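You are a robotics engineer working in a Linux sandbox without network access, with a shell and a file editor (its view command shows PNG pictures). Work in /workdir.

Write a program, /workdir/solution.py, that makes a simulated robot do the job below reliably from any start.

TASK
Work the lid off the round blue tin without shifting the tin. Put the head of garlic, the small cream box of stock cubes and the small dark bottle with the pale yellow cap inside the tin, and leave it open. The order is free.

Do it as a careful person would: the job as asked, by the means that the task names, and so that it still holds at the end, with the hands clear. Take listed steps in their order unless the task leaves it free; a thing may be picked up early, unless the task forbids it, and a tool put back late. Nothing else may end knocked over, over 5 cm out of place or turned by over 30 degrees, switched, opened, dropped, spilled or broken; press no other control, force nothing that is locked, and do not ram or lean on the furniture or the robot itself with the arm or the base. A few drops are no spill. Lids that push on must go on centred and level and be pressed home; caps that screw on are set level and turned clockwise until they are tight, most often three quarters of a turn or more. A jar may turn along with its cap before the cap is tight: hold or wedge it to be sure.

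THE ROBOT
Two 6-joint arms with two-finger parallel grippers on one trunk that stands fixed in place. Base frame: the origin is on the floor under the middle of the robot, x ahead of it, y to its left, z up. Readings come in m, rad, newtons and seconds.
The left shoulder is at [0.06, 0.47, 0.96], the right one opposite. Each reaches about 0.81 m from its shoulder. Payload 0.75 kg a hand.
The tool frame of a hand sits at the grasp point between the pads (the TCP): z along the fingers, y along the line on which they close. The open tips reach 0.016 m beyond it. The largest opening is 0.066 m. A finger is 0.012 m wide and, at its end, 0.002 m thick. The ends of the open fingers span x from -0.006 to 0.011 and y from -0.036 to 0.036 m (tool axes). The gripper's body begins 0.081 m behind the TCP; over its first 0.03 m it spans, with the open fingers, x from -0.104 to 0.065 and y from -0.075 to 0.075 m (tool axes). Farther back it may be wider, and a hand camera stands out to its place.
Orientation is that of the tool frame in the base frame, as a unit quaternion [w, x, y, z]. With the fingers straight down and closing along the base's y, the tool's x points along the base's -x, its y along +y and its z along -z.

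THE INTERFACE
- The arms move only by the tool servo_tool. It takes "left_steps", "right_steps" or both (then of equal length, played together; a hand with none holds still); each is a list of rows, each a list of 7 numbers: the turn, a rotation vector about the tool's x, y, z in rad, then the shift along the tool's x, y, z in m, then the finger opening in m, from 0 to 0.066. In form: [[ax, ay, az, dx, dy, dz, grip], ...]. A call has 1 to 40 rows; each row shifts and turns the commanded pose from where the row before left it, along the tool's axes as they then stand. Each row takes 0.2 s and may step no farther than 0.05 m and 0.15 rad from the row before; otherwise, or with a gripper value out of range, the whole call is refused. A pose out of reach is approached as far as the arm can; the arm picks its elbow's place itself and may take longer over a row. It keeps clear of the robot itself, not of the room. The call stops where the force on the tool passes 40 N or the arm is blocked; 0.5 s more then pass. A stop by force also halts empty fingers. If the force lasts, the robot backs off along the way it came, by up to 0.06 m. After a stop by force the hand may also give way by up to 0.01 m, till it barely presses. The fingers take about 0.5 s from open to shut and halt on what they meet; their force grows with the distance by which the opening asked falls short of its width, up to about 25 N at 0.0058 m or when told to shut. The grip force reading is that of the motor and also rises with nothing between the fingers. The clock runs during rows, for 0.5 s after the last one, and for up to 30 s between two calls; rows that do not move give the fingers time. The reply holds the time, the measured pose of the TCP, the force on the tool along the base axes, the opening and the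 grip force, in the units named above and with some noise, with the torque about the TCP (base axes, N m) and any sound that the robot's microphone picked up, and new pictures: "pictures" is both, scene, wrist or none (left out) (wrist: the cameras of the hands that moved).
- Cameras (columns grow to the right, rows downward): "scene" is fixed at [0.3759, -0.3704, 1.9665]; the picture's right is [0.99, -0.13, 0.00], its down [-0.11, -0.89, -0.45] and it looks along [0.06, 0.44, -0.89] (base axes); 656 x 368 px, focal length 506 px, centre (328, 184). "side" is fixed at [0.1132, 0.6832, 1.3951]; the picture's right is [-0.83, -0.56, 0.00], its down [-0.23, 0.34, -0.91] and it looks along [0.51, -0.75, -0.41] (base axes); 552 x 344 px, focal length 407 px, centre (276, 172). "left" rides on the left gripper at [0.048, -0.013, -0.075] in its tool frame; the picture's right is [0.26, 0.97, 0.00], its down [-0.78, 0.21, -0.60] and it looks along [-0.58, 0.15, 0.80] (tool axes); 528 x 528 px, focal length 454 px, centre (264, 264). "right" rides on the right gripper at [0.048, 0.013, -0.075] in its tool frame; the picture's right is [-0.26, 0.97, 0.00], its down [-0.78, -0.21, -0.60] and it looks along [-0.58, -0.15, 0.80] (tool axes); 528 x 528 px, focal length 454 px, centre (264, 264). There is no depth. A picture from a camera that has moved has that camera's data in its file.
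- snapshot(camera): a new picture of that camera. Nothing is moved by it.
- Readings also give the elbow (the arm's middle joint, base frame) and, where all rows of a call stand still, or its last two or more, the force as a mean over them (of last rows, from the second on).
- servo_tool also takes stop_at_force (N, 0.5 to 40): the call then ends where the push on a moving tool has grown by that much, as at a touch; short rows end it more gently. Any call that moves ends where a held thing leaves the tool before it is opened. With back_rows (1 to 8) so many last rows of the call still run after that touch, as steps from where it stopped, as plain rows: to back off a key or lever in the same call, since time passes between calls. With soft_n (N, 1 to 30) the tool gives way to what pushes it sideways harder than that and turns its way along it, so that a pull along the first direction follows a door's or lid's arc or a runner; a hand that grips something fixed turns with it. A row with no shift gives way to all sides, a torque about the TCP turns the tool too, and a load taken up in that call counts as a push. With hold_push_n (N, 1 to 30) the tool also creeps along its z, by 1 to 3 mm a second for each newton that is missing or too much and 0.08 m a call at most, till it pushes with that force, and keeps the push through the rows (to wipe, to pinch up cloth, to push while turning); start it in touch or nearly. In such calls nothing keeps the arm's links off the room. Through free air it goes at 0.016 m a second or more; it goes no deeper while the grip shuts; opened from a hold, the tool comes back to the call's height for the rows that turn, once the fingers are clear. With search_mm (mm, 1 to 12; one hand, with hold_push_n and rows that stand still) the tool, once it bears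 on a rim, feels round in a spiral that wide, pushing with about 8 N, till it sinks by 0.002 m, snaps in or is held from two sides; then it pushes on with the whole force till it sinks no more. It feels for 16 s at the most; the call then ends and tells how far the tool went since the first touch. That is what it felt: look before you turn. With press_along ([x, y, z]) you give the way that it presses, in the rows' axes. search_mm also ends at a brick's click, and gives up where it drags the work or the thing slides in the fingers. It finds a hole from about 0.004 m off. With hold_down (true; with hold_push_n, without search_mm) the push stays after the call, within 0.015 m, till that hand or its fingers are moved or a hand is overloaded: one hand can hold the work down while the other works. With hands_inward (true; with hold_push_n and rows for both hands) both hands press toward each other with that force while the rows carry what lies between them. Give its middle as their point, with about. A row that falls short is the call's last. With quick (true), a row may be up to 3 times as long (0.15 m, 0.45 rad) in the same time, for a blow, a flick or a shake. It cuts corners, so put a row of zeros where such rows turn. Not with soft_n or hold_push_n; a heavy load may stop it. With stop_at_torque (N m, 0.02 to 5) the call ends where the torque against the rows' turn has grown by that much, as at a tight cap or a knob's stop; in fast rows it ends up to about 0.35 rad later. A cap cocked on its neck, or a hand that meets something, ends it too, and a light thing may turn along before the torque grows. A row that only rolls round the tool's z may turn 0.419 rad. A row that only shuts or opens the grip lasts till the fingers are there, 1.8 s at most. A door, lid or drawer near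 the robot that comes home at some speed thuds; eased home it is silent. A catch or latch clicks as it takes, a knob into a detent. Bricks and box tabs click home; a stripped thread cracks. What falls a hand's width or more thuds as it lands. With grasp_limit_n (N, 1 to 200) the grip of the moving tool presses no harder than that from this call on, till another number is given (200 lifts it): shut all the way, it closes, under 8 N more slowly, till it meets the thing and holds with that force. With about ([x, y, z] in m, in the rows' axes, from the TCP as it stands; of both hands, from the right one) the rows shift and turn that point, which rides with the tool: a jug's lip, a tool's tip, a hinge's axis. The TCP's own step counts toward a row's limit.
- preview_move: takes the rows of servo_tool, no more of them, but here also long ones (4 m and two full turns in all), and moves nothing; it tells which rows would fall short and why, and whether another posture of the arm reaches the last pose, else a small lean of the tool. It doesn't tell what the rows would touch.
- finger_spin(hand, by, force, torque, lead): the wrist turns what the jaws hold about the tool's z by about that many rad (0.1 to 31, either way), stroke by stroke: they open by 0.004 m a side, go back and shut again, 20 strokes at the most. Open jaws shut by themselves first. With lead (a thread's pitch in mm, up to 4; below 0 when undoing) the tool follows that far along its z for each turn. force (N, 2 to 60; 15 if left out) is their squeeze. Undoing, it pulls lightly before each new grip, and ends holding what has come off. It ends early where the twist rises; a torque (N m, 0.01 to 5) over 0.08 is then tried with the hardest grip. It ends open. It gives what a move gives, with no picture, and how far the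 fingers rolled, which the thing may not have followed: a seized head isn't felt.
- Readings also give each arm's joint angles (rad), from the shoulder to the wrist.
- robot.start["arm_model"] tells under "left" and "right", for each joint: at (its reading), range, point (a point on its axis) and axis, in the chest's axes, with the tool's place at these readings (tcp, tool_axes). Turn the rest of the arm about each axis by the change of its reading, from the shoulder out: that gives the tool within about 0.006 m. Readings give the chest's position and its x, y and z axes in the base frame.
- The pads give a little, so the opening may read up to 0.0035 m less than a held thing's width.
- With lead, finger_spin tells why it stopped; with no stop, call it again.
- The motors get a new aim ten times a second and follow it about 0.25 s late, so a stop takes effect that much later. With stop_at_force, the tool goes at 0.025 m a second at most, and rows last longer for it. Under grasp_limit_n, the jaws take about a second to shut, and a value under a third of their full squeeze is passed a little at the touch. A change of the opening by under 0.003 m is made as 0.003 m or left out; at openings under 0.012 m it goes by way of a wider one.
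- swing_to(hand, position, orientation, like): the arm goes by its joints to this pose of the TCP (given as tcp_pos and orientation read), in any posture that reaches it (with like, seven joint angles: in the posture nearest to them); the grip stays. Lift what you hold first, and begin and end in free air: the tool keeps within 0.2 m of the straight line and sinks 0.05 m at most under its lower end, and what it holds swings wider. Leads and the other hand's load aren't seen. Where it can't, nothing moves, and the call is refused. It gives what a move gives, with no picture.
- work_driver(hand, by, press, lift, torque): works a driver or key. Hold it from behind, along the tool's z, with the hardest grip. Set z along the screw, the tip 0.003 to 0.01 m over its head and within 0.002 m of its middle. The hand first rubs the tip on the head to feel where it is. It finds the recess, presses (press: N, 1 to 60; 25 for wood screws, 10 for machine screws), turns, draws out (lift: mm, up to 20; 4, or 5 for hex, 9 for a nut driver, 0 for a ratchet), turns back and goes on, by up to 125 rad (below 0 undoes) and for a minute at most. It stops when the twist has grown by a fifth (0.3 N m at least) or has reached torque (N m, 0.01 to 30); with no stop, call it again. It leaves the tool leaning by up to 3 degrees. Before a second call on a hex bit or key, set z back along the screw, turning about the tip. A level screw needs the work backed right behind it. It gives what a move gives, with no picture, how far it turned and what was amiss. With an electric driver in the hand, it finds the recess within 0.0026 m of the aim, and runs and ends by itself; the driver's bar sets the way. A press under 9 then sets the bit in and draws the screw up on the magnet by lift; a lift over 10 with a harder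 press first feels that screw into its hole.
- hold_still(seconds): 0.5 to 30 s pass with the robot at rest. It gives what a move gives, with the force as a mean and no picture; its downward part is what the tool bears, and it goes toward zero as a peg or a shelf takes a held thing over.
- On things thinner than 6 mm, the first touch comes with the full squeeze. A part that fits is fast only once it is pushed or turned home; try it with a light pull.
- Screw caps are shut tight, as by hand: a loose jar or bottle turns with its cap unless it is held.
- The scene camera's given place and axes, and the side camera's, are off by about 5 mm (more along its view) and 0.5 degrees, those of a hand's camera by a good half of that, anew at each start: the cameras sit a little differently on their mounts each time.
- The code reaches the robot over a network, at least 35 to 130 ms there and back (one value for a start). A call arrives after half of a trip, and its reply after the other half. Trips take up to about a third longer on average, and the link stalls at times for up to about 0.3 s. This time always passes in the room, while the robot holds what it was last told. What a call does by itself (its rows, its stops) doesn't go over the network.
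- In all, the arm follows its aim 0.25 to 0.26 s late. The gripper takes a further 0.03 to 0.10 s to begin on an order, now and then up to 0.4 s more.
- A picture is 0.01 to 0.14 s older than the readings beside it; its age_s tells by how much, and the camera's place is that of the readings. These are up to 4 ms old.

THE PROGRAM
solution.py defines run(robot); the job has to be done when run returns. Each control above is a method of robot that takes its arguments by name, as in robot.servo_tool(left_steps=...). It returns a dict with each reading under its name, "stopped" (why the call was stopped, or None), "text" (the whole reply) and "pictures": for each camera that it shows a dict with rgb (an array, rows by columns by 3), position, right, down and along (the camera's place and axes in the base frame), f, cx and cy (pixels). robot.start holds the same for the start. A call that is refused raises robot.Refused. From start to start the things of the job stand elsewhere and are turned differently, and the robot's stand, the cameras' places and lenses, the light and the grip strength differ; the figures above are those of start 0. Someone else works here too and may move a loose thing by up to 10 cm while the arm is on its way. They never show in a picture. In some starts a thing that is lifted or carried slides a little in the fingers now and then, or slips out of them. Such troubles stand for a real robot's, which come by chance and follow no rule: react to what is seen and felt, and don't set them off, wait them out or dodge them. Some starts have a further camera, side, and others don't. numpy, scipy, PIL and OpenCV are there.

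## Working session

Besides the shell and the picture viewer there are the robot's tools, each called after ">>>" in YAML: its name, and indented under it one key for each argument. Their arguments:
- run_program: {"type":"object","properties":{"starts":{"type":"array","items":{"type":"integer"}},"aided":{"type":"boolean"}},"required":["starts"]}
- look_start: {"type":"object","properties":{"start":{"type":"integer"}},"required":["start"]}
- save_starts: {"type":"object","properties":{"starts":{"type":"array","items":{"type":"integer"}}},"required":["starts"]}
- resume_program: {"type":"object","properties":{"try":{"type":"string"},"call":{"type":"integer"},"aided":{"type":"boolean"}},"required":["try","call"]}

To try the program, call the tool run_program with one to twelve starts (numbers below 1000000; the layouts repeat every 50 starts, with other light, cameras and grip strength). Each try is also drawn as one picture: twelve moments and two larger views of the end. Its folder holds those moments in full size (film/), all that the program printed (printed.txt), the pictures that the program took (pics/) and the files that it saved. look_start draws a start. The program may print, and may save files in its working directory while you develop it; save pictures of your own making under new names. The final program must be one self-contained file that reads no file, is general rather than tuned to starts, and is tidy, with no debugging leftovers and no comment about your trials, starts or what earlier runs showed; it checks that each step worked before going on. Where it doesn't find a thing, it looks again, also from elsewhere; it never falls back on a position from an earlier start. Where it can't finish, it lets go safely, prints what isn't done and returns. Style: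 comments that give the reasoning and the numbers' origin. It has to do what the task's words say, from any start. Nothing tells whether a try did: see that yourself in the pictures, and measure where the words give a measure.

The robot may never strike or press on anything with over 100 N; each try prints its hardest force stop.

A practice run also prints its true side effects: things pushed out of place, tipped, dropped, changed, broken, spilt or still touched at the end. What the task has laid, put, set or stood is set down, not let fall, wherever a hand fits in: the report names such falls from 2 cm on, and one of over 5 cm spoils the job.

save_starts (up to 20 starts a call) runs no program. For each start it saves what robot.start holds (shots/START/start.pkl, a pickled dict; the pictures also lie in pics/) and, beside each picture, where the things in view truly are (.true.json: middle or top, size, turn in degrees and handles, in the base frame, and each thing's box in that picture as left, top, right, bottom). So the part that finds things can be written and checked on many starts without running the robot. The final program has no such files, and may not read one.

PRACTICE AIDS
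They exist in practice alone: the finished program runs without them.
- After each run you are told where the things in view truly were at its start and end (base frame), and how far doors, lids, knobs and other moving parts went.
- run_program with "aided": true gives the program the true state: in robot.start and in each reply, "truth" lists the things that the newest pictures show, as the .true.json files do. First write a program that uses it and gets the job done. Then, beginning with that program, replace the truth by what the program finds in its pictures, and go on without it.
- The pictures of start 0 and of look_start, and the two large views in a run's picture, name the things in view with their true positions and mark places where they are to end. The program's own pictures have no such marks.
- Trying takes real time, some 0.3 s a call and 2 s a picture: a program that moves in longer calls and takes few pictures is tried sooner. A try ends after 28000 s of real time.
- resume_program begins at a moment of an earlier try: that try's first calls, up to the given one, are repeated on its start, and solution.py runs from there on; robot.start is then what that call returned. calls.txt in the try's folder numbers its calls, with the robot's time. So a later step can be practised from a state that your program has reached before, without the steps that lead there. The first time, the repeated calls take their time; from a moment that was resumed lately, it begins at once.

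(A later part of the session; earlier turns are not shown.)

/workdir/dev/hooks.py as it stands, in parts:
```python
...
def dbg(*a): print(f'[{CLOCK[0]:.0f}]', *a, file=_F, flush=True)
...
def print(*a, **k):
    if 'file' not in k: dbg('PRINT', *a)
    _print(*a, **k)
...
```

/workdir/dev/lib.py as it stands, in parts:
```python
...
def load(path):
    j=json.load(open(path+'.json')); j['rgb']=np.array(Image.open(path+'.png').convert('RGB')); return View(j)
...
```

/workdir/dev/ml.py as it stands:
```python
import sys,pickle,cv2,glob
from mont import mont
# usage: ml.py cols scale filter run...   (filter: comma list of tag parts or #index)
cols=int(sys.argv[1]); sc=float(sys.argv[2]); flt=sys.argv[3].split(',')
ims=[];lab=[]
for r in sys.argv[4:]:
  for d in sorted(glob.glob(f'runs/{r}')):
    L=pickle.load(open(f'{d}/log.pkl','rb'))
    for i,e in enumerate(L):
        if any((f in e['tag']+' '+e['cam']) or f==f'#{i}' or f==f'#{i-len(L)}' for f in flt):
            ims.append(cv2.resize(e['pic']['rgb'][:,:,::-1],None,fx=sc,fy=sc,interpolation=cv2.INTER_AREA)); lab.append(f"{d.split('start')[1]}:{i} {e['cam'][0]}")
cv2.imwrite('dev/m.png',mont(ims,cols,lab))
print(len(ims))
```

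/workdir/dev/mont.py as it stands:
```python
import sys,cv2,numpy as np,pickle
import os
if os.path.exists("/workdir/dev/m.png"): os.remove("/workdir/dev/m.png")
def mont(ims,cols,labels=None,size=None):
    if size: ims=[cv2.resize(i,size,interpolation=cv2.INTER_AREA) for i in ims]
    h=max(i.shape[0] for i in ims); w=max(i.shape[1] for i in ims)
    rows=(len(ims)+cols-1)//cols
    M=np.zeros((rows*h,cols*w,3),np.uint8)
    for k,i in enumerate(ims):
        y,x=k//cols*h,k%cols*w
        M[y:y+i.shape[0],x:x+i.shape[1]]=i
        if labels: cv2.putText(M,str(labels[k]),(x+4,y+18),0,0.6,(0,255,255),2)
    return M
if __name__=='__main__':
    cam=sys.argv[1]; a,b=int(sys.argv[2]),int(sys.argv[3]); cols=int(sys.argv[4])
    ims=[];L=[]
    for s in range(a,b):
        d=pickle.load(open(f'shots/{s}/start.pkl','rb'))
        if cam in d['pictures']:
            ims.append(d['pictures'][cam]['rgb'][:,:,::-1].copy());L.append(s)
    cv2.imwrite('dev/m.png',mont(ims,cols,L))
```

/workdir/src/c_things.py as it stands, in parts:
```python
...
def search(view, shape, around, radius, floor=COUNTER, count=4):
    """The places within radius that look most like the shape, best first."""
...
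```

```bash
cd /workdir; for s in 111 112; do echo == $s; sed -n '/READY/,/PICK/p' runs/020_start$s/dbg.txt | cut -c1-200 | grep -v "see .* \(Garlic\|Bottle\|Box\)" | head -60; done
```

```text
== 111
[29] READY [452.2 -18.5 995. ] scene err [12.2  1.5 -0. ] [(np.float64(0.36), array([-0.3,  0.4, -0.3,  2.7, -1.9,  1. ]), array([-0. , -4.2,  1.4])), (np.float64(0.44), array([-0.3,  0.3,  0.1, -1.1,
[33]   go l [ 316.   413.3 1201.6] tilt 6 err [-1.1 -1.6 -0.9] [ 0.6 -0.3  0.3] trim [0. 0. 0.] w 0.066
[33] SPOT [ 60. 380. -85.]
[36]   go l [ 434.8    2.8 1058.2] tilt 33 err [-2.9  0.1  6.3] [ 0.3 -1.4 -0.2] trim [0. 0. 0.] w 0.066
[36]   see 10 Knob 0.03 [(1.0, [1.1, -0.2])]
[38]   go l [ 451.3  -16.7 1017. ] tilt 33 err [2.6 0.5 1.7] [-0.6 -0.3  0.2] trim [-2.9  0.1  6.3] w 0.066
[41]   go l [ 451.3  -16.7 1017. ] tilt 32 err [-1.1 -1.3  1. ] [ 0.1 -0.5 -0.1] trim [-0.3  0.6  8.1] w 0.066
[44]   go l [ 451.3  -16.7 1017. ] tilt 33 err [0.9 1.2 1. ] [-0.3 -0.5 -0. ] trim [-1.4 -0.6  9.1] w 0.066
[45]   grip l 0.0 0.0171
[47] STOP servo_tool stopped in row 7 (left hand): the held thing left the tool; the commanded pose is now the measured one
[48]   go l [ 452.5  -17.  1019.8] tilt 31 err [ 0.7  0.6 -0. ] [-0.1  0.1  0.1] trim [0. 0. 0.] w 0.0
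[50]   grip l 0.066 0.0656
[51]   go l [ 447.4  -12.6 1093.7] tilt 34 err [-1.1  0.4  4.7] [-0.8 -0.3  0. ] trim [0. 0. 0.] w 0.0656
[51] PRINT Trouble with the lid: the left arm stopped: stopped in row 7 (left hand): the held thing left the tool.
[55]   go l [ 270.  520. 1170.] tilt 8 err [-1.8  4.2 -4. ] [-1.7  0.2 -0. ] trim [0. 0. 0.] w 0.0656
[59]   go l [ 361.1   65.2 1151.4] tilt 22 err [-1.7  1.9  2.7] [-0.5 -0.2 -0.1] trim [0. 0. 0.] w 0.0656
[62]   go l [ 270.  520. 1170.] tilt 8 err [-3.2  4.6 -3.9] [-1.9 -0.1 -0.1] trim [0. 0. 0.] w 0.0656
[66]   go l [ 327.7  403.8 1201.6] tilt 6 err [-0.6  5.4 -1.4] [-0.8 -0.   0.3] trim [0. 0. 0.] w 0.0656
[66] SPOT [ 60. 380. -85.]
[70]   go l [ 445.1   -9.1 1055.9] tilt 38 err [-2.7  1.4 15.4] [-1.5 -0.9 -0.3] trim [0. 0. 0.] w 0.0656
[70]   see 15 Knob 0.03 [(1.0, [0.8, -0.2])]
[72]   go l [ 463.   -30.5 1016.8] tilt 37 err [ 1.5 -3.5  1.4] [-0.6 -0.4  0.4] trim [-2.7  1.4 15.4] w 0.0656
[75]   go l [ 463.   -30.5 1016.8] tilt 37 err [0.5 0.3 1.1] [-0.3 -0.1 -0.3] trim [-1.2 -2.1 16.8] w 0.0655
[76]   grip l 0.0 0.02
[79] HEARD ['heard: pop']
[79]   go l [ 464.8  -32.  1048.2] tilt 36 err [ -0.2   2.2 -15.7] [ 1.   1.1 -0.1] trim [-1.2 -2.1 16.8] w 0.0201
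[81]   go l [ 460.3  -26.5 1093.2] tilt 36 err [  2.1   3.  -20.4] [1.3 1.  0.1] trim [-1.2 -2.1 16.8] w 0.0201
[84]   go l [ 524.2  348.1 1093.2] tilt 36 err [  0.1   3.5 -20.1] [-0.1  1.4 -0.1] trim [-1.2 -2.1 16.8] w 0.0201
[86]   go l [ 524.2  348.1 1017.2] tilt 36 err [  0.4   2.1 -18.7] [ 0.2  1.6 -0.2] trim [-1.2 -2.1 16.8] w 0.0201
[87]   go l [524.2 348.1 987.2] tilt 36 err [  0.2   1.7 -18. ] [ 0.1  1.5 -0.3] trim [-1.2 -2.1 16.8] w 0.0201
[89]   go l [524.2 348.1 987.2] tilt 38 err [-1.   0.3  0.1] [ 0.2 -0.2  0.1] trim [-1.  -0.4 -1.2] w 0.0201
[90]   go l [524.2 348.1 983.2] tilt 38 err [-0.9 -0.1  0.1] [-0.  -0.3  0.2] trim [-1.  -0.4 -1.2] w 0.0201
[91]   go l [524.2 348.1 979.2] tilt 38 err [-0.7 -0.4  0.9] [ 0.  -0.3  0. ] trim [-1.  -0.4 -1.2] w 0.0201
[92]   go l [524.2 348.1 975.2] tilt 38 err [-0.3 -0.4  1.1] [-0.2 -0.5  0.3] trim [-1.  -0.4 -1.2] w 0.0201
[93]   go l [524.2 348.1 971.2] tilt 38 err [-0.6  0.7  0.2] [-0.2 -0.3  0.4] trim [-1.  -0.4 -1.2] w 0.0201
[94]   go l [524.2 348.1 967.2] tilt 38 err [-1.   0.8  0.3] [-0.1 -0.2  0.4] trim [-1.  -0.4 -1.2] w 0.0201
[95]   go l [524.2 348.1 963.2] tilt 38 err [-0.4  0.7  0.6] [-0.1 -0.3  0.4] trim [-1.  -0.4 -1.2] w 0.0201
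[96]   go l [524.2 348.1 959.2] tilt 38 err [-1.3  0.6  0.7] [-0.3 -0.3  0.5] trim [-1.  -0.4 -1.2] w 0.0201
[97]   go l [524.2 348.1 955.2] tilt 38 err [-0.7  0.5  0.9] [-0.2 -0.   0.5] trim [-1.  -0.4 -1.2] w 0.0201
[98]   go l [524.2 348.1 951.2] tilt 38 err [-0.9  0.4  0.5] [-0.3 -0.3  0.4] trim [-1.  -0.4 -1.2] w 0.0201
[99]   go l [524.2 348.1 947.2] tilt 38 err [0.  0.2 2.9] [-0.2 -0.4  0.4] trim [-1.  -0.4 -1.2] w 0.0201
[99] DOWN 2.9 ()  w 0.0201
[100]   go l [524.3 348.3 950. ] tilt 38 err [0.2 0.3 0.1] [-0.  -0.1  0.2] trim [-1.  -0.4 -1.2] w 0.0201
[102]   grip l 0.05 0.0502
[104]   go l [ 524.2  348.1 1017.2] tilt 38 err [-0.1  1.3  1.6] [ 0.  -0.5  0.5] trim [-1.  -0.4 -1.2] w 0.0501
[107]   go l [ 270.  520. 1170.] tilt 9 err [-0.6  5.5 -2.8] [-0.6 -0.4  0.2] trim [-1.  -0.4 -1.2] w 0.0501
[108]   grip l 0.066 0.066
[108]   tin 16 1.0 [ 4.  -1.9  0. ] blue 0.0
[117]   go l [ 371.8  228.6 1190. ] tilt 6 err [0.1 3.3 3. ] [ 0.3 -0.4  0.3] trim [-1.  -0.4 -1.2] w 0.066
[119]   go l [ 375.3  155.9 1097.5] tilt 6 err [0.3 2.4 3.8] [ 0.2 -0.7  0.4] trim [-1.  -0.4 -1.2] w 0.066
[119] PICK box of stock cubes left cost 2.6 gap 9.4 open 48.0 err [-1.8 -0.4 -0. ]
== 112
[26] READY [494.7 -26.6 995. ] scene err [ 4.7 -6.6 -0. ] [(np.float64(0.58), array([ 1. ,  0.1, -0.1, -5.2, -0.4, -3. ]), array([8.7, 4.2, 3.6])), (np.float64(0.45), array([-0.9, -0.1,  0.3,  1.6,  1
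[31]   go l [ 358.1  409.9 1201.6] tilt 6 err [-1.6 -1.6  0.8] [ 0.5 -0.3 -0.1] trim [0. 0. 0.] w 0.0661
[31] SPOT [-20. 540. -85.]
[34]   go l [ 473.6   -1.8 1054. ] tilt 41 err [-3.   0.9  5.1] [ 0.5 -1.3 -0.3] trim [0. 0. 0.] w 0.0661
[34]   see 10 Knob 0.03 [(0.88, [0.9, -1.9])]
[36]   go l [ 492.4  -24.9 1016.6] tilt 41 err [ 1.9 -1.6  3.4] [-0.5 -0.6  0.2] trim [-3.   0.9  5.1] w 0.0661
[38]   go l [ 492.4  -24.9 1016.6] tilt 41 err [1.4 0.7 3. ] [-0.5 -0.5  0.4] trim [-1.1 -0.7  8.5] w 0.0661
[41]   go l [ 492.4  -24.9 1016.6] tilt 41 err [-0.2 -0.2  1.6] [-0.2 -0.4 -0.2] trim [ 0.4  0.  11.4] w 0.0661
[42]   grip l 0.0 0.0
[43]   go l [ 492.9  -26.9 1018.3] tilt 42 err [ 1.9 -1.9  0.9] [-0.5 -1.  -0.2] trim [ 0.4  0.  11.4] w 0.0
[44]   grip l 0.066 0.065
[46]   go l [ 473.6   -1.8 1054. ] tilt 39 err [ -1.7   0.6 -17.1] [ 1.6  0.2 -0.4] trim [ 0.4  0.  11.4] w 0.0658
[46] PRINT Trouble with the lid: the fingers did not shut on the knob.
[50]   go l [ 270.  520. 1170.] tilt 8 err [ -2.5   0.8 -11. ] [ 0.6  0.3 -0.5] trim [ 0.4  0.  11.4] w 0.0658
[54]   go l [ 382.9   53.4 1147.1] tilt 21 err [ -4.1  -1.3 -16.5] [ 1.7  0.5 -0.2] trim [ 0.4  0.  11.4] w 0.0658
[57]   go l [ 270.  520. 1170.] tilt 8 err [ -1.7  -1.2 -11.2] [ 0.6  0.6 -0.6] trim [ 0.4  0.  11.4] w 0.0658
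[61]   go l [ 352.1  394.9 1201.6] tilt 5 err [ -1.4  -1.2 -12.3] [ 0.7  0.8 -0.1] trim [ 0.4  0.  11.4] w 0.0658
[61] SPOT [-20. 540. -85.]
[65]   go l [ 467.6  -23.1 1052. ] tilt 43 err [-3.4  2.1 -1.4] [ 0.6 -0.4 -0.4] trim [ 0.4  0.  11.4] w 0.0658
[65]   see 15 Knob 0.03 [(0.74, [1.9, -3.5])]
[67]   go l [ 486.5  -48.2 1016.5] tilt 44 err [ 2.  -3.4  1.8] [-0.7 -0.5  0.1] trim [-3.1  2.1 10. ] w 0.0655
[69]   go l [ 486.5  -48.2 1016.5] tilt 44 err [0.5 1.2 1.8] [-0.1 -0.5  0. ] trim [-1.1 -1.3 11.8] w 0.0658
[71]   grip l 0.0 0.0
[72]   go l [ 487.4  -49.1 1018.6] tilt 45 err [0.7 0.  0.4] [ 0.  -0.3 -0. ] trim [-1.1 -1.3 11.8] w 0.0
[73]   grip l 0.066 0.0655
[75]   go l [ 467.6  -23.1 1052. ] tilt 42 err [ -0.6   3.2 -18.9] [ 2.   0.5 -0. ] trim [-1.1 -1.3 11.8] w 0.0661
[75] PRINT Trouble with the lid: the fingers did not shut on the knob.
[79]   go l [ 270.  520. 1170.] tilt 8 err [ -0.7   1.1 -10.8] [ 0.7  0.5 -0.2] trim [-1.1 -1.3 11.8] w 0.0661
[83]   go l [ 383.5   43.2 1142.6] tilt 23 err [ -0.4  -0.3 -17.2] [1.6 0.2 0.1] trim [-1.1 -1.3 11.8] w 0.0661
[86]   go l [ 270.  520. 1170.] tilt 9 err [-0.3 -0.2 -8.8] [ 0.7  0.1 -0.1] trim [-1.1 -1.3 11.8] w 0.0661
[91]   go l [ 353.2  385.5 1201.6] tilt 5 err [ -0.8  -0.6 -11.3] [1.1 0.8 0.1] trim [-1.1 -1.3 11.8] w 0.0661
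[91] SPOT [-20. 540. -85.]
[94]   go l [ 468.   -35.5 1049.9] tilt 47 err [-2.3  4.   1.1] [ 0.5 -0.6 -0.1] trim [-1.1 -1.3 11.8] w 0.0661
[94]   see 20 Knob 0.03 [(0.72, [2.2, -4.7])]
[96]   go l [ 487.6  -62.  1016.2] tilt 48 err [ 3.3 -2.7  1.7] [-0.9 -0.7  0.4] trim [-3.4  2.7 12.9] w 0.0661
[99]   go l [ 487.6  -62.  1016.2] tilt 48 err [-0.5 -0.3  2.1] [-0.2 -0.7  0.2] trim [-0.1  0.1 14.6] w 0.0661
[100]   grip l 0.0 0.0202
[103] HEARD ['heard: pop']
[103]   go l [ 487.2  -62.5 1047.8] tilt 45 err [ -0.4   1.  -23.5] [ 2.3  0.8 -0.5] trim [-0.1  0.1 14.6] w 0.0199
[105]   go l [ 483.2  -57.3 1092.8] tilt 45 err [ -0.8  -1.1 -31.5] [ 2.9  1.  -0.5] trim [-0.1  0.1 14.6] w 0.0199
[109]   go l [ 466.9  474.9 1092.8] tilt 47 err [ -1.4   0.3 -13.3] [ 1.4  0.7 -0.4] trim [-0.1  0.1 14.6] w 0.0199
[111]   go l [ 466.9  474.9 1016.8] tilt 46 err [ -0.2   2.1 -14.7] [ 1.4  1.2 -0.1] trim [-0.1  0.1 14.6] w 0.0199
[112]   go l [466.9 474.9 986.8] tilt 46 err [ -0.6   3.  -14.7] [1.6 0.9 0.2] trim [-0.1  0.1 14.6] w 0.0199
[114]   go l [466.9 474.9 986.8] tilt 48 err [-0.7 -0.6  0.8] [-0.2  0.1  0. ] trim [-0.7  3.1 -0.1] w 0.0199
[115]   go l [466.9 474.9 982.8] tilt 48 err [-0.5 -1.3  0.4] [-0.3  0.  -0.1] trim [-0.7  3.1 -0.1] w 0.0199
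[116]   go l [466.9 474.9 978.8] tilt 48 err [ 0.6 -1.4  1.1] [-0.4  0.  -0.2] trim [-0.7  3.1 -0.1] w 0.0199
[117]   go l [466.9 474.9 974.8] tilt 48 err [-0.3 -0.9  0.3] [-0.3  0.1  0. ] trim [-0.7  3.1 -0.1] w 0.0199
[118]   go l [466.9 474.9 970.8] tilt 47 err [ 0.1 -0.5  0.5] [-0.3  0.2  0.2] trim [-0.7  3.1 -0.1] w 0.0199
[119]   go l [466.9 474.9 966.8] tilt 48 err [ 0.2 -1.2  0.4] [-0.4 -0.1 -0.5] trim [-0.7  3.1 -0.1] w 0.0199
[120]   go l [466.9 474.9 962.8] tilt 48 err [-0.4 -1.  -0.4] [-0.4  0.1 -0.4] trim [-0.7  3.1 -0.1] w 0.0199
[121]   go l [466.9 474.9 958.8] tilt 48 err [ 0.7 -1.4  0.7] [-0.4 -0.  -0.1] trim [-0.7  3.1 -0.1] w 0.0199
[122]   go l [466.9 474.9 954.8] tilt 48 err [-0.1 -1.3  0.7] [-0.3  0.  -0.1] trim [-0.7  3.1 -0.1] w 0.0199
[123]   go l [466.9 474.9 950.8] tilt 48 err [ 1.3 -1.3  3.2] [ 0.4 -0.3 -0.6] trim [-0.7  3.1 -0.1] w 0.0199
[124]   go l [466.9 474.9 946.8] tilt 48 err [ 2.1 -1.2  6.7] [ 0.4 -0.8 -0.5] trim [-0.7  3.1 -0.1] w 0.0199
[124] DOWN 6.7 ()  w 0.0199
[125]   go l [468.9 473.8 953.5] tilt 48 err [ 0.3 -0.6  0.4] [-0.1 -0.1 -0.1] trim [-0.7  3.1 -0.1] w 0.0199
[126]   grip l 0.05 0.0501
[128]   go l [ 466.9  474.9 1016.8] tilt 48 err [ 0.3 -2.   4.7] [-0.4 -0.5 -0.5] trim [-0.7  3.1 -0.1] w 0.0501
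[131]   go l [ 270.  520. 1170.] tilt 9 err [-1.4 -2.5  2. ] [-0.6 -0.3 -0.4] trim [-0.7  3.1 -0.1] w 0.0501
[132]   grip l 0.066 0.0661
```

```bash
cd /workdir; for d in runs/020_* runs/018_*; do echo == $d; grep -A9 -m1 "see .* Knob" $d/dbg.txt | grep -v HEARD | awk '/go l|grip/' | sed 's/  */ /g' | sed -E 's/^\[[0-9]+\] //; s/\] \[[^]]*\] trim/] trim/' | head -6 | cut -c1-100; done
```

```text
== runs/020_start100
go l [ 493.7 29.8 1017. ] tilt 31 err [ 1.2 -0.6 0.1] trim [-0.6 -0.6 -1.1] w 0.066
grip l 0.0 0.0199
go l [ 496.1 28.8 1047. ] tilt 31 err [ 1.1 1.2 -5.9] trim [-0.6 -0.6 -1.1] w 0.0199
go l [ 488.7 36.3 1092. ] tilt 30 err [ 3. -0.5 -12.3] trim [-0.6 -0.6 -1.1] w 0.0199
go l [ 555.5 489.3 1092. ] tilt 30 err [-1.2 1. 0.7] trim [-0.6 -0.6 -1.1] w 0.0199
go l [ 555.5 489.3 1016. ] tilt 30 err [-0.5 2.2 -0.9] trim [-0.6 -0.6 -1.1] w 0.0199
== runs/020_start102
go l [ 434.2 -114.3 1015.9] tilt 52 err [ 1.3 -3. 1.4] trim [0.9 3.2 6. ] w 0.066
go l [ 434.2 -114.3 1015.9] tilt 52 err [1.4 1.6 0.9] trim [2.2 0.2 7.3] w 0.066
go l [ 434.2 -114.3 1015.9] tilt 52 err [-0.1 -0.4 0.7] trim [3.6 1.9 8.2] w 0.066
grip l 0.0 0.0203
go l [ 434. -115.3 1046.2] tilt 50 err [ -1.1 0. -22.3] trim [3.6 1.9 8.2] w 0.0203
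go l [ 429.8 -108.8 1091.2] tilt 50 err [ -1.3 -0.4 -20.8] trim [3.6 1.9 8.2] w 0.0201
== runs/020_start103
go l [ 483. -66.8 1016. ] tilt 51 err [ 4.8 -0.1 1.3] trim [-1.9 1.5 7.4] w 0.0659
go l [ 483. -66.8 1016. ] tilt 51 err [-0.7 -1.8 0.7] trim [2.9 1.4 8.6] w 0.0659
go l [ 483. -66.8 1016. ] tilt 51 err [1.2 1.7 1.5] trim [ 2.2 -0.4 9.3] w 0.0659
grip l 0.0 0.0198
go l [ 483.4 -66.2 1047.1] tilt 49 err [ -0.3 1.2 -18.5] trim [ 2.2 -0.4 9.3] w 0.0198
go l [ 481.3 -63.6 1092.1] tilt 49 err [ -0.3 1.2 -18.8] trim [ 2.2 -0.4 9.3] w 0.0198
== runs/020_start108
go l [ 539.9 -20.7 1016.2] tilt 48 err [ 2.8 -3. 0.1] trim [1. 3.1 4.9] w 0.0661
go l [ 539.9 -20.7 1016.2] tilt 47 err [1.1 1.9 0.1] trim [3.7 0. 5. ] w 0.0661
go l [ 539.9 -20.7 1016.2] tilt 47 err [-0.9 -0.3 -0. ] trim [4.8 1.9 5. ] w 0.0661
grip l 0.0 0.02
go l [ 540. -21.3 1046.3] tilt 46 err [ -1.4 -0.2 -14. ] trim [4.8 1.9 5. ] w 0.02
go l [ 535.4 -16.6 1091.3] tilt 46 err [ -1.3 -0. -13.1] trim [4.8 1.9 5. ] w 0.02
== runs/020_start110
go l [ 488.2 -75.8 1016. ] tilt 51 err [3.6 0.4 0.5] trim [-1.8 0.5 3.3] w 0.0659
go l [ 488.2 -75.8 1016. ] tilt 51 err [-0.6 -0.7 0.8] trim [1.8 0.8 3.8] w 0.0659
grip l 0.0 0.0202
go l [ 488.2 -76.4 1046.6] tilt 49 err [ -0.1 0.8 -14.1] trim [1.8 0.8 3.8] w 0.0202
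go l [ 485.2 -72.6 1091.6] tilt 49 err [ -0.7 -0.5 -12.8] trim [1.8 0.8 3.8] w 0.0202
go l [ 547. 461.4 1091.6] tilt 50 err [-3.9 0.3 -2.6] trim [1.8 0.8 3.8] w 0.0187
== runs/020_start111
go l [ 451.3 -16.7 1017. ] tilt 33 err [2.6 0.5 1.7] trim [-2.9 0.1 6.3] w 0.066
go l [ 451.3 -16.7 1017. ] tilt 32 err [-1.1 -1.3 1. ] trim [-0.3 0.6 8.1] w 0.066
go l [ 451.3 -16.7 1017. ] tilt 33 err [0.9 1.2 1. ] trim [-1.4 -0.6 9.1] w 0.066
grip l 0.0 0.0171
go l [ 452.5 -17. 1019.8] tilt 31 err [ 0.7 0.6 -0. ] trim [0. 0. 0.] w 0.0
grip l 0.066 0.0656
== runs/020_start112
go l [ 492.4 -24.9 1016.6] tilt 41 err [ 1.9 -1.6 3.4] trim [-3. 0.9 5.1] w 0.0661
go l [ 492.4 -24.9 1016.6] tilt 41 err [1.4 0.7 3. ] trim [-1.1 -0.7 8.5] w 0.0661
go l [ 492.4 -24.9 1016.6] tilt 41 err [-0.2 -0.2 1.6] trim [ 0.4 0. 11.4] w 0.0661
grip l 0.0 0.0
go l [ 492.9 -26.9 1018.3] tilt 42 err [ 1.9 -1.9 0.9] trim [ 0.4 0. 11.4] w 0.0
grip l 0.066 0.065
== runs/020_start114
go l [ 444. -16.1 1017.1] tilt 29 err [1.6 0.6 0.4] trim [-0.9 0.2 -4.2] w 0.0661
go l [ 444. -16.1 1017.1] tilt 29 err [ 0.8 1.3 -0.2] trim [ 0.8 0.8 -3.8] w 0.0661
go l [ 444. -16.1 1017.1] tilt 29 err [-1.8 -2.4 0.7] trim [ 1.6 2.1 -4. ] w 0.0661
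grip l 0.0 0.0201
go l [ 444.1 -19.1 1047.5] tilt 29 err [-1.3 -1.4 -8.4] trim [ 1.6 2.1 -4. ] w 0.0201
go l [ 436.3 -9.2 1092.5] tilt 28 err [-1.3 -2.1 -7.5] trim [ 1.6 2.1 -4. ] w 0.0201
== runs/020_start65
go l [ 435.9 83.9 1017.3] tilt 14 err [2.1 2.1 0.6] trim [-2.3 -2.5 -0.1] w 0.066
go l [ 435.9 83.9 1017.3] tilt 14 err [-0.6 0.2 0.6] trim [-0.2 -0.4 0.4] w 0.0658
grip l 0.0 0.0201
go l [ 435.7 83.1 1048.4] tilt 14 err [ 0.3 -0.7 -6.7] trim [-0.2 -0.4 0.4] w 0.0201
go l [ 428. 91.1 1093.4] tilt 13 err [ -0.3 -2.7 -10. ] trim [-0.2 -0.4 0.4] w 0.0201
go l [ 496.8 503.7 1093.4] tilt 14 err [ 0.1 -0.8 -2.1] trim [-0.2 -0.4 0.4] w 0.0201
== runs/020_start66
go l [ 438.9 38.4 1017.2] tilt 23 err [ 3.5 -1. 0.3] trim [-1.1 2.1 -0.1] w 0.0661
go l [ 438.9 38.4 1017.2] tilt 23 err [-2.7 2.1 -0.4] trim [2.4 1. 0.2] w 0.0661
go l [ 438.9 38.4 1017.2] tilt 23 err [ 0.8 -1.8 -0.6] trim [-0.2 3.1 -0.2] w 0.0661
grip l 0.0 0.0203
go l [ 440.7 36.1 1048. ] tilt 23 err [ 1. -1.4 -6. ] trim [-0.2 3.1 -0.2] w 0.0203
go l [ 432.8 45.1 1093. ] tilt 23 err [ 3.1 -1.9 -12.7] trim [-0.2 3.1 -0.2] w 0.0203
== runs/018_start13
go l [ 437.7 79.2 1017.3] tilt 12 err [1.8 1. 1.2] trim [ 1.1 -2.6 -7. ] w 0.066
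go l [ 437.7 79.2 1017.3] tilt 12 err [2.2 1.1 1.3] trim [ 2.9 -1.5 -5.8] w 0.066
go l [ 437.7 79.2 1017.3] tilt 12 err [1.5 1. 1. ] trim [ 5.1 -0.4 -4.5] w 0.0653
grip l 0.0 0.0201
go l [ 438.3 79.2 1048.1] tilt 12 err [-2.1 -0. -4.2] trim [ 5.1 -0.4 -4.5] w 0.0194
go l [ 430.8 86.8 1093.1] tilt 11 err [-2.9 -1.2 -4.4] trim [ 5.1 -0.4 -4.5] w 0.0194
== runs/018_start14
go l [ 451.8 -16.6 1017.1] tilt 31 err [1.7 0.8 2.2] trim [0. 0. 0.] w 0.066
go l [ 451.8 -16.6 1017.1] tilt 30 err [2.7 1.2 1.3] trim [1.5 0.8 2.1] w 0.066
go l [ 451.8 -16.6 1017.1] tilt 30 err [2.7 1.2 1.6] trim [4.3 2.1 3.4] w 0.0658
grip l 0.0 0.0198
go l [ 450.6 -18.5 1048.6] tilt 29 err [ -2.1 -0.5 -12.4] trim [4.3 2.1 3.4] w 0.0198
go l [ 446.1 -12.8 1093.6] tilt 29 err [ -1. -1.7 -13.3] trim [4.3 2.1 3.4] w 0.0198
== runs/018_start17
go l [ 440.1 -15.5 1017. ] tilt 32 err [ 0.2 -0.1 1.6] trim [ 2.8 1.2 -5.4] w 0.066
grip l 0.0 0.0202
go l [ 441.1 -16.7 1048.1] tilt 32 err [ 1.1 -0.3 -4.6] trim [ 2.8 1.2 -5.4] w 0.0202
go l [ 435. -9. 1093.1] tilt 32 err [ 0.6 -0.7 -3.5] trim [ 2.8 1.2 -5.4] w 0.0202
go l [ 501.1 462.8 1093.1] tilt 32 err [-3. 0.7 3.8] trim [ 2.8 1.2 -5.4] w 0.0202
go l [ 501.1 462.8 1017.1] tilt 31 err [-3.4 2.7 2.6] trim [ 2.8 1.2 -5.4] w 0.0202
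== runs/018_start4
go l [ 442.6 79.9 1017.3] tilt 13 err [ 1. 1.3 -0.6] trim [0. 0. 0.] w 0.066
go l [ 442.6 79.9 1017.3] tilt 13 err [ 0.4 -0.2 -1.1] trim [ 1. 1.3 -0.8] w 0.066
grip l 0.0 0.0198
go l [ 442.1 78.7 1046.1] tilt 12 err [-0.8 -0.2 -8. ] trim [ 1. 1.3 -0.8] w 0.0198
go l [ 434.7 86.2 1091.1] tilt 12 err [-1.6 -2.6 -5.4] trim [ 1. 1.3 -0.8] w 0.0198
go l [ 502.7 518.9 1091.1] tilt 12 err [-3.3 -1.5 1.6] trim [ 1. 1.3 -0.8] w 0.0198
== runs/018_start7
go l [ 423.9 90.8 1017.3] tilt 12 err [-0. -0.6 -0.3] trim [-1. -0.2 -1.2] w 0.0657
grip l 0.0 0.0198
go l [ 424.9 90.1 1046.6] tilt 12 err [ 0.7 -0.7 -3.1] trim [-1. -0.2 -1.2] w 0.0194
go l [ 415. 100.3 1091.6] tilt 12 err [ 1.2 -0.6 -6.3] trim [-1. -0.2 -1.2] w 0.0194
go l [ 484.7 491.4 1091.6] tilt 12 err [-0.2 -0.4 2.9] trim [-1. -0.2 -1.2] w 0.019
go l [ 484.7 491.4 1015.6] tilt 12 err [-0.2 1. 1.6] trim [-1. -0.2 -1.2] w 0.019
== runs/018_start8
go l [ 531.9 -5.4 1016.2] tilt 47 err [ 0.7 -0.8 0.3] trim [ 0.6 1.1 -6.4] w 0.0659
go l [ 531.9 -5.4 1016.2] tilt 47 err [0.4 0.3 1.1] trim [ 1.3 0.4 -6.1] w 0.0659
grip l 0.0 0.02
go l [ 532.7 -5.1 1046.4] tilt 46 err [ 0.3 0.6 -3.2] trim [ 1.3 0.4 -6.1] w 0.02
go l [ 527.5 0.2 1091.4] tilt 47 err [0.1 1. 8. ] trim [ 1.3 0.4 -6.1] w 0.02
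go l [ 591. 453. 1091.4] tilt 46 err [-2.7 -0.1 2.1] trim [ 1.3 0.4 -6.1] w 0.02
```

```bash
cd /workdir; cat > dev/picks.py <<'E'
import re,sys,glob
for f in sorted(sum((glob.glob(f'runs/{a}/dbg.txt') for a in sys.argv[1:]),[])):
    on=False
    for l in open(f):
        if 'PICK' in l or 'SPOT' in l: on=True; o=f.split('/')[1][4:]+' '+(' '.join(l.split('PICK ')[1].split(' cost')[0].split()[-2:]) if 'PICK' in l else 'knob')
        elif on and '  go' in l:
            m=re.search(r'tilt (\d+) err \[([^\]]*)\]',l); t=m.group(1); o+=' ('+','.join(f'{float(x):.0f}' for x in m.group(2).split())+')'
        elif on and ' see ' in l: o+=' *'
        elif on and re.search(r'grip . 0.0 ',l): print(o,'t',t,'w',l.split()[-1]); on=False
        elif on and 'PRINT' in l: on=False
E
python dev/picks.py '020*' | grep -v knob
```

```text
start100 cubes left (-0,-1,2) * (2,3,-3) (-1,0,-0) t 17 w 0.0291
start100 cubes left (-1,1,2) * (2,2,-1) (1,-0,-0) t 17 w 0.0291
start100 garlic left (-2,-1,2) * (3,1,1) (-1,1,2) t 56 w 0.0451
start100 bottle left (-2,1,4) * (2,1,3) (1,-2,-1) t 68 w 0.0196
start100 bottle left (1,-2,0) * (-0,-1,2) t 72 w 0.0196
start102 cubes right (4,-3,-14) * (-0,-0,-1) t 45 w 0.0294
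start102 garlic right (-1,1,5) * (1,-2,-2) t 34 w 0.0447
start102 bottle left (-0,-3,-2) * (1,2,-2) (0,1,2) t 66 w 0.0208
start103 cubes left (3,1,2) * (-0,-1,-1) t 34 w 0.0292
start103 garlic right (1,-2,-1) * (1,-1,0) t 17 w 0.0432
start103 bottle left (0,5,10) * (-1,-2,-2) t 60 w 0.0248
start108 cubes left (3,-0,0) * (1,0,1) t 40 w 0.029
start108 garlic right (-0,-1,3) * (-0,-1,2) t 46 w 0.0458
start108 bottle left (-3,3,8) * (2,1,-0) t 60 w 0.0223
start110 cubes left (-3,1,-5) * (2,1,-1) t 34 w 0.0292
start110 garlic right (-1,-3,-2) * (-0,0,-0) t 29 w 0.0
start110 garlic right (-1,2,-1) * (0,-2,1) t 17 w 0.0446
start110 bottle left (1,3,7) * (0,-0,-0) t 66 w 0.0209
start110 bottle left (1,0,-4) * (2,2,1) t 63 w 0.0212
start111 cubes left (-1,0,4) * (1,-0,0) t 29 w 0.0289
start111 garlic right (-1,-0,-4) * (0,-2,-0) t 11 w 0.044
start111 bottle left (0,0,2) * (0,0,1) t 57 w 0.0222
start112 cubes left (0,-0,2) * (1,-0,2) t 34 w 0.0291
start112 garlic right (3,-2,0) * (1,0,0) t 40 w 0.0448
start112 bottle left (0,1,8) * (1,-0,2) t 57 w 0.0202
start114 cubes left (2,0,-1) * (0,1,-1) t 11 w 0.0293
start114 garlic right (1,-1,-3) * (0,-1,1) t 35 w 0.0429
start114 bottle left (-0,4,6) * (1,-0,0) t 54 w 0.0217
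start65 cubes left (-1,-0,-3) * (1,2,0) t 0 w 0.0291
start65 garlic left (0,-1,0) * (4,3,1) (-1,-0,-1) t 55 w 0.0454
start65 bottle left (-1,1,7) * (1,-2,-1) t 51 w 0.0226
start66 cubes left (1,-1,4) * (-1,4,-6) (1,-0,-1) t 6 w 0.029
start66 garlic right (3,-2,-3) * (-2,-0,0) t 40 w 0.0444
start66 bottle left (2,1,7) * (-0,1,5) (-3,-2,-2) (3,2,-1) t 46 w 0.0217
```

```bash
cd /workdir; grep -n "PICK\|GOT\|DOWN\|PUT\|INSIDE" runs/020_start108/dbg.txt | cut -c1-160; sed -n '/GOT head/,/INSIDE head/p' runs/020_start108/dbg.txt | cut -c1-140; grep -h "DOWN" runs/020_*/dbg.txt | sed -E "s/np.float64//; s/\[[0-9]+\] //" | awk '{printf "%s | ", $0} NR%4==0{print ""}' | cut -c1-260
```

```text
39:[66] DOWN 2.6 ()  w 0.02
53:[84] PICK box of stock cubes left cost 1.9 gap 34.6 open 58.0 err [-1.7  1.2  0. ]
59:[95] GOT box of stock cubes err [-3.2  1.3  0. ] w 0.029
74:[112] DOWN 1.4 (0.0,) ('foot', np.float64(6.0), 'tilt', 8) w 0.029
78:[117] PUT box of stock cubes [-21.2  25.3 -56. ]
82:[120] INSIDE box of stock cubes 0.96 true-planned [-0.8  1.7 -0. ] tilt 0
91:[132] PICK head of garlic right cost 0.5 gap 13.3 open 66.0 err [1.8 0.5 0. ]
103:[151] PICK head of garlic right cost 1.4 gap 15.1 open 66.0 err [-0.2  2.4  1. ]
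109:[162] GOT head of garlic err [1.1 2.8 1. ] w 0.0458
124:[180] DOWN 7.8 (0.0,) ('foot', np.float64(4.0), 'tilt', 116) w 0.0458
128:[185] PUT head of garlic [-22.  -38.1 -58. ]
132:[188] INSIDE head of garlic 0.98 true-planned [ 1.   5.1 -1. ] tilt 107
140:[196] PICK small bottle left cost 0.0 gap 90.2 open 48.0 err [-4.3  2.1  0. ]
146:[204] GOT small bottle err [-8.4  4.3  0. ] w 0.0223
160:[222] DOWN 2.2 (0.003,) ('foot', np.float64(0.0), 'tilt', 0) w 0.0215
164:[226] PUT small bottle [ 42.5 -11.4 -26. ]
168:[230] INSIDE small bottle 0.73 true-planned [ 6.5 -4.6 -0. ] tilt 0
[162] GOT head of garlic err [1.1 2.8 1. ] w 0.0458
[165]   go r [ 589.8 -323.9 1050.7] tilt 46 err [-0.6  0.1 -0.3] [ 0.1 -0.1 -0.1] trim [ 1.1 -3.1  2.3] w 0.0458
[168]   go r [ 521.   -60.6 1065. ] tilt 31 err [ 1.8  1.4 -5.2] [-0.5 -0.2 -0. ] trim [ 1.1 -3.1  2.3] w 0.0458
[169]   go r [ 521.   -60.6 1065. ] tilt 30 err [-1.2  1.5 -1.5] [-0.2  0.3  0.4] trim [ 3.  -1.7 -2.9] w 0.0458
[170]   go r [ 521.   -60.6 1042. ] tilt 27 err [ 0.2 -0.2  0.2] [-0.1 -0.   0. ] trim [ 3.  -1.7 -2.9] w 0.0458
[171]   go r [ 521.   -60.6 1017. ] tilt 24 err [ 2.1 -0.8  0.7] [-0.  -0.1 -0.2] trim [ 3.  -1.7 -2.9] w 0.0458
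[172]   go r [521.  -60.6 997. ] tilt 22 err [ 1.8 -1.7 -0.9] [-0.1 -0.3  0. ] trim [ 3.  -1.7 -2.9] w 0.0458
[173]   go r [521.  -60.6 993. ] tilt 21 err [ 0.6 -1.4 -3.7] [-0.3  0.4  0.1] trim [ 3.  -1.7 -2.9] w 0.0458
[174]   go r [521.  -60.6 985. ] tilt 21 err [ 0.9 -0.7 -1.3] [0.1 0.1 0.1] trim [ 3.  -1.7 -2.9] w 0.0458
[175]   go r [521.  -60.6 981. ] tilt 21 err [ 1.6 -0.9 -2. ] [-0.1  0.   0. ] trim [ 3.  -1.7 -2.9] w 0.0458
[176]   go r [521.  -60.6 977. ] tilt 21 err [ 1.8 -0.7  0.3] [ 0.2 -0.3  0. ] trim [ 3.  -1.7 -2.9] w 0.0458
[177]   go r [521.  -60.6 973. ] tilt 20 err [ 1.2 -1.3  0.6] [-0.1  0.1  0. ] trim [ 3.  -1.7 -2.9] w 0.0458
[178]   go r [521.  -60.6 969. ] tilt 21 err [ 2.1 -1.6 -2.3] [-0.1 -0.2 -0.1] trim [ 3.  -1.7 -2.9] w 0.0458
[179]   go r [521.  -60.6 961. ] tilt 21 err [ 1.8 -0.4  4.5] [ 0.4 -0.8 -0.2] trim [ 3.  -1.7 -2.9] w 0.0458
[180]   go r [521.  -60.6 957. ] tilt 22 err [1.4 0.4 7.8] [ 0.7 -1.   0.4] trim [ 3.  -1.7 -2.9] w 0.0458
[180] DOWN 7.8 (0.0,) ('foot', np.float64(4.0), 'tilt', 116) w 0.0458
[181]   go r [522.5 -60.2 964.8] tilt 22 err [0. 0. 0.] [-0.  -0.   0.1] trim [ 3.  -1.7 -2.9] w 0.0458
[182]   grip r 0.057 0.0565
[185]   go r [ 521.   -60.6 1065. ] tilt 31 err [-0.9  1.8 -1.6] [0.  0.  0.3] trim [ 3.  -1.7 -2.9] w 0.0568
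[185] PUT head of garlic [-22.  -38.1 -58. ]
[186]   grip r 0.066 0.0658
[188]   go r [ 431.1 -103.9 1120.5] tilt 20 err [-1.8  1.9 -0.5] [ 0.1 -0.3  0.2] trim [ 3.  -1.7 -2.9] w 0.0658
[188]   see 26 Garlic 0.075 [(0.98, [-1.0, 2.3]), (0.56, [22.7, 55.2]), (0.55, [-6.2, 76.2])]
[188] INSIDE head of garlic 0.98 true-planned [ 1.   5.1 -1. ] tilt 107
DOWN 3.3 ()  w 0.0199 | DOWN -1.4 (0.003,) ('foot', (0.0), 'tilt', 0) w 0.0291 | DOWN -1.4 (0.003,) ('foot', (-7.0), 'tilt', 23) w 0.0451 | DOWN 0.3 (0.003,) ('foot', (0.0), 'tilt', 1) w 0.0189 | 
DOWN 2.7 ()  w 0.0203 | DOWN 0.1 (0.003,) ('foot', (0.0), 'tilt', 3) w 0.0291 | DOWN -1.6 (0.003,) ('foot', (-13.0), 'tilt', 38) w 0.0445 | DOWN -0.2 (0.003,) ('foot', (0.0), 'tilt', 0) w 0.0208 | 
DOWN 4.8 ()  w 0.0198 | DOWN 0.1 (0.0,) ('foot', (11.0), 'tilt', 0) w 0.0292 | DOWN -4.0 (0.003,) ('foot', (-5.0), 'tilt', 13) w 0.0425 | DOWN 0.4 (0.003,) ('foot', (0.0), 'tilt', 0) w 0.0227 | 
DOWN 2.6 ()  w 0.02 | DOWN 1.4 (0.0,) ('foot', (6.0), 'tilt', 8) w 0.029 | DOWN 7.8 (0.0,) ('foot', (4.0), 'tilt', 116) w 0.0458 | DOWN 2.2 (0.003,) ('foot', (0.0), 'tilt', 0) w 0.0215 | 
DOWN 3.5 ()  w 0.0184 | DOWN -0.4 (0.0,) ('foot', (16.0), 'tilt', 0) w 0.0292 | DOWN -2.6 (0.003,) ('foot', (-10.0), 'tilt', 62) w 0.0446 | DOWN 0.7 (0.003,) ('foot', (0.0), 'tilt', 1) w 0.0209 | 
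DOWN 2.9 ()  w 0.0201 | DOWN -0.2 (0.003,) ('foot', (0.0), 'tilt', 7) w 0.0289 | DOWN -1.8 (0.003,) ('foot', (-5.0), 'tilt', 11) w 0.0439 | DOWN 1.7 (0.003,) ('foot', (0.0), 'tilt', 1) w 0.0211 | 
DOWN 6.7 ()  w 0.0199 | DOWN -0.4 (0.0,) ('foot', (16.0), 'tilt', 0) w 0.0291 | DOWN -0.9 (0.003,) ('foot', (-11.0), 'tilt', 40) w 0.0448 | DOWN -1.8 (0.003,) ('foot', (0.0), 'tilt', 1) w 0.0202 | 
DOWN 2.7 ()  w 0.0201 | DOWN 9.4 (0.003,) ('foot', (9.0), 'tilt', 1) w 0.0293 | DOWN -3.6 (0.003,) ('foot', (-13.0), 'tilt', 50) w 0.0429 | DOWN 0.4 (0.003,) ('foot', (0.0), 'tilt', 1) w 0.0217 | 
DOWN 2.4 ()  w 0.0201 | DOWN -1.6 (0.003,) ('foot', (0.0), 'tilt', 0) w 0.0291 | DOWN 0.2 (0.003,) ('foot', (-9.0), 'tilt', 38) w 0.0453 | DOWN 7.9 (0.003,) ('foot', (0.0), 'tilt', 1) w 0.0206 | 
DOWN 7.3 ()  w 0.0203 | DOWN -0.5 (0.003,) ('foot', (0.0), 'tilt', 0) w 0.029 | DOWN 1.8 (0.0,) ('foot', (3.0), 'tilt', 90) w 0.0438 | DOWN 2.7 (0.003,) ('foot', (0.0), 'tilt', 1) w 0.0215 | 
```

```bash
cd /workdir; sed -n '/PICK box/,/INSIDE box/p' runs/020_start114/dbg.txt | cut -c1-140; python - <<'E'
import pickle,glob
for s in (114,108,66,102):
    L=pickle.load(open(f'runs/020_start{s}/log.pkl','rb'))
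    print(s,[(i,e['tag'].split('>')[-1][:6],e['T']['biscuit tin']['centre'][:2]) for i,e in enumerate(L) if 'biscuit tin' in e['T'] and (i==0 or e['T']['biscuit tin']['centre']!=next((x['T']['biscuit tin']['centre'] for x in L[i-1::-1] if 'biscuit tin' in x['T']),None))])
E
python dev/ml.py 3 0.8 put_in 020_start114 020_start108
```

```text
[84] PICK box of stock cubes left cost 0.8 gap 27.8 open 58.0 err [-4.8  2.  -0. ]
[87]   go l [ 476.2  214.4 1022.4] tilt 12 err [ 2.5  0.1 -1.4] [ 0.4 -0.4 -0.4] trim [-3.4  2.9 -1.7] w 0.0661
[87]   see 14 Box 0.02 [(1.0, [-5.1, 2.2])]
[89]   grip l 0.057999999999999996 0.0581
[91]   go l [498.6 200.3 951.3] tilt 11 err [ 0.3  0.9 -0.9] [0.  0.3 0.4] trim [-0.9  3.  -3.1] w 0.0581
[94]   grip l 0.0 0.0293
[94] GOT box of stock cubes err [-4.9  2.1 -0. ] w 0.0293
[96]   go l [ 498.6  200.3 1063.3] tilt 11 err [ 0.1 -2.3 -2.9] [0.4 0.1 0.2] trim [-0.9  3.  -3.1] w 0.0293
[98]   go l [ 431.2   12.4 1060.1] tilt 23 err [-0.7 -3.6 -9.3] [0.4 0.  0.2] trim [-0.9  3.  -3.1] w 0.0293
[99]   go l [ 431.2   12.4 1060.1] tilt 23 err [-0.1  0.5 -0.7] [0.4 0.2 0.2] trim [ -1.6  -0.7 -12.4] w 0.0293
[100]   go l [ 431.2   12.4 1037.1] tilt 19 err [1.6 0.8 1.6] [ 0.2 -0.1  0.2] trim [ -1.6  -0.7 -12.4] w 0.0293
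[102]   go l [ 431.2   12.4 1012.1] tilt 16 err [ 0.6  1.9 -1.5] [0.5 0.2 0.2] trim [ -1.6  -0.7 -12.4] w 0.0293
[103]   go l [431.2  12.4 992.1] tilt 15 err [ 0.8  1.7 -1.1] [ 0.1 -0.1  0.3] trim [ -1.6  -0.7 -12.4] w 0.0293
[104]   go l [431.2  12.4 988.1] tilt 14 err [1.8 0.6 1.7] [ 0.  -0.2  0.2] trim [ -1.6  -0.7 -12.4] w 0.0293
[105]   go l [431.2  12.4 984.1] tilt 13 err [ 0.2  2.4 -4.2] [ 0.6  0.3 -0.1] trim [ -1.6  -0.7 -12.4] w 0.0293
[106]   go l [431.2  12.4 976.1] tilt 13 err [1.3 1.2 3.1] [-0.1 -0.4 -0.1] trim [ -1.6  -0.7 -12.4] w 0.0293
[107]   go l [431.2  12.4 972.1] tilt 13 err [0.6 2.  2.3] [-0.1 -0.2  0.1] trim [ -1.6  -0.7 -12.4] w 0.0293
[108]   go l [431.2  12.4 968.1] tilt 13 err [1.5 1.  2.9] [-0.1 -0.2  0.2] trim [ -1.6  -0.7 -12.4] w 0.0293
[108]   go l [431.2  12.4 964.1] tilt 12 err [-0.8  2.4 -1.1] [0.2 0.3 0.2] trim [ -1.6  -0.7 -12.4] w 0.0293
[110]   go l [431.2  12.4 960.1] tilt 12 err [0.2 2.5 1.6] [ 0.1 -0.1  0.2] trim [ -1.6  -0.7 -12.4] w 0.0293
[110]   go l [431.2  12.4 956.1] tilt 12 err [1.2 1.3 5.4] [-0.4 -0.5  0.1] trim [ -1.6  -0.7 -12.4] w 0.0293
[110] DOWN 9.4 (0.003,) ('foot', np.float64(9.0), 'tilt', 1) w 0.0293
[112]   go l [432.4  13.7 961.5] tilt 12 err [ 0.4 -0.1  1.6] [ 0. -0. -0.] trim [ -1.6  -0.7 -12.4] w 0.0293
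[113]   grip l 0.041999999999999996 0.0422
[115]   go l [ 431.2   12.4 1060.1] tilt 22 err [ 1.   1.  -0.8] [0.5 0.3 0.3] trim [ -1.6  -0.7 -12.4] w 0.0422
[115] PUT box of stock cubes [-13.9  29.9 -56. ]
[116]   grip l 0.066 0.0661
[118]   go l [ 355.4   66.4 1132.1] tilt 14 err [ 1.3 -0.7  1.8] [ 0.4 -0.2  0.2] trim [ -1.6  -0.7 -12.4] w 0.0661
[118]   see 16 Box 0.075 [(1.0, [-1.2, 0.5]), (0.49, [-28.5, 10.9]), (0.46, [-5.9, -29.1])]
[118] INSIDE box of stock cubes 1.0 true-planned [ 3.9  0.1 -0. ] tilt 0
114 [(0, 'scene', [0.44, -0.02]), (11, 'scene', [0.438, -0.022])]
108 [(0, 'scene', [0.54, -0.02]), (26, 'look_a', [0.539, -0.022])]
66 [(0, 'scene', [0.44, 0.03]), (11, 'scene', [0.442, 0.027])]
102 [(0, 'scene', [0.44, -0.12]), (11, 'scene', [0.438, -0.117])]
6
```

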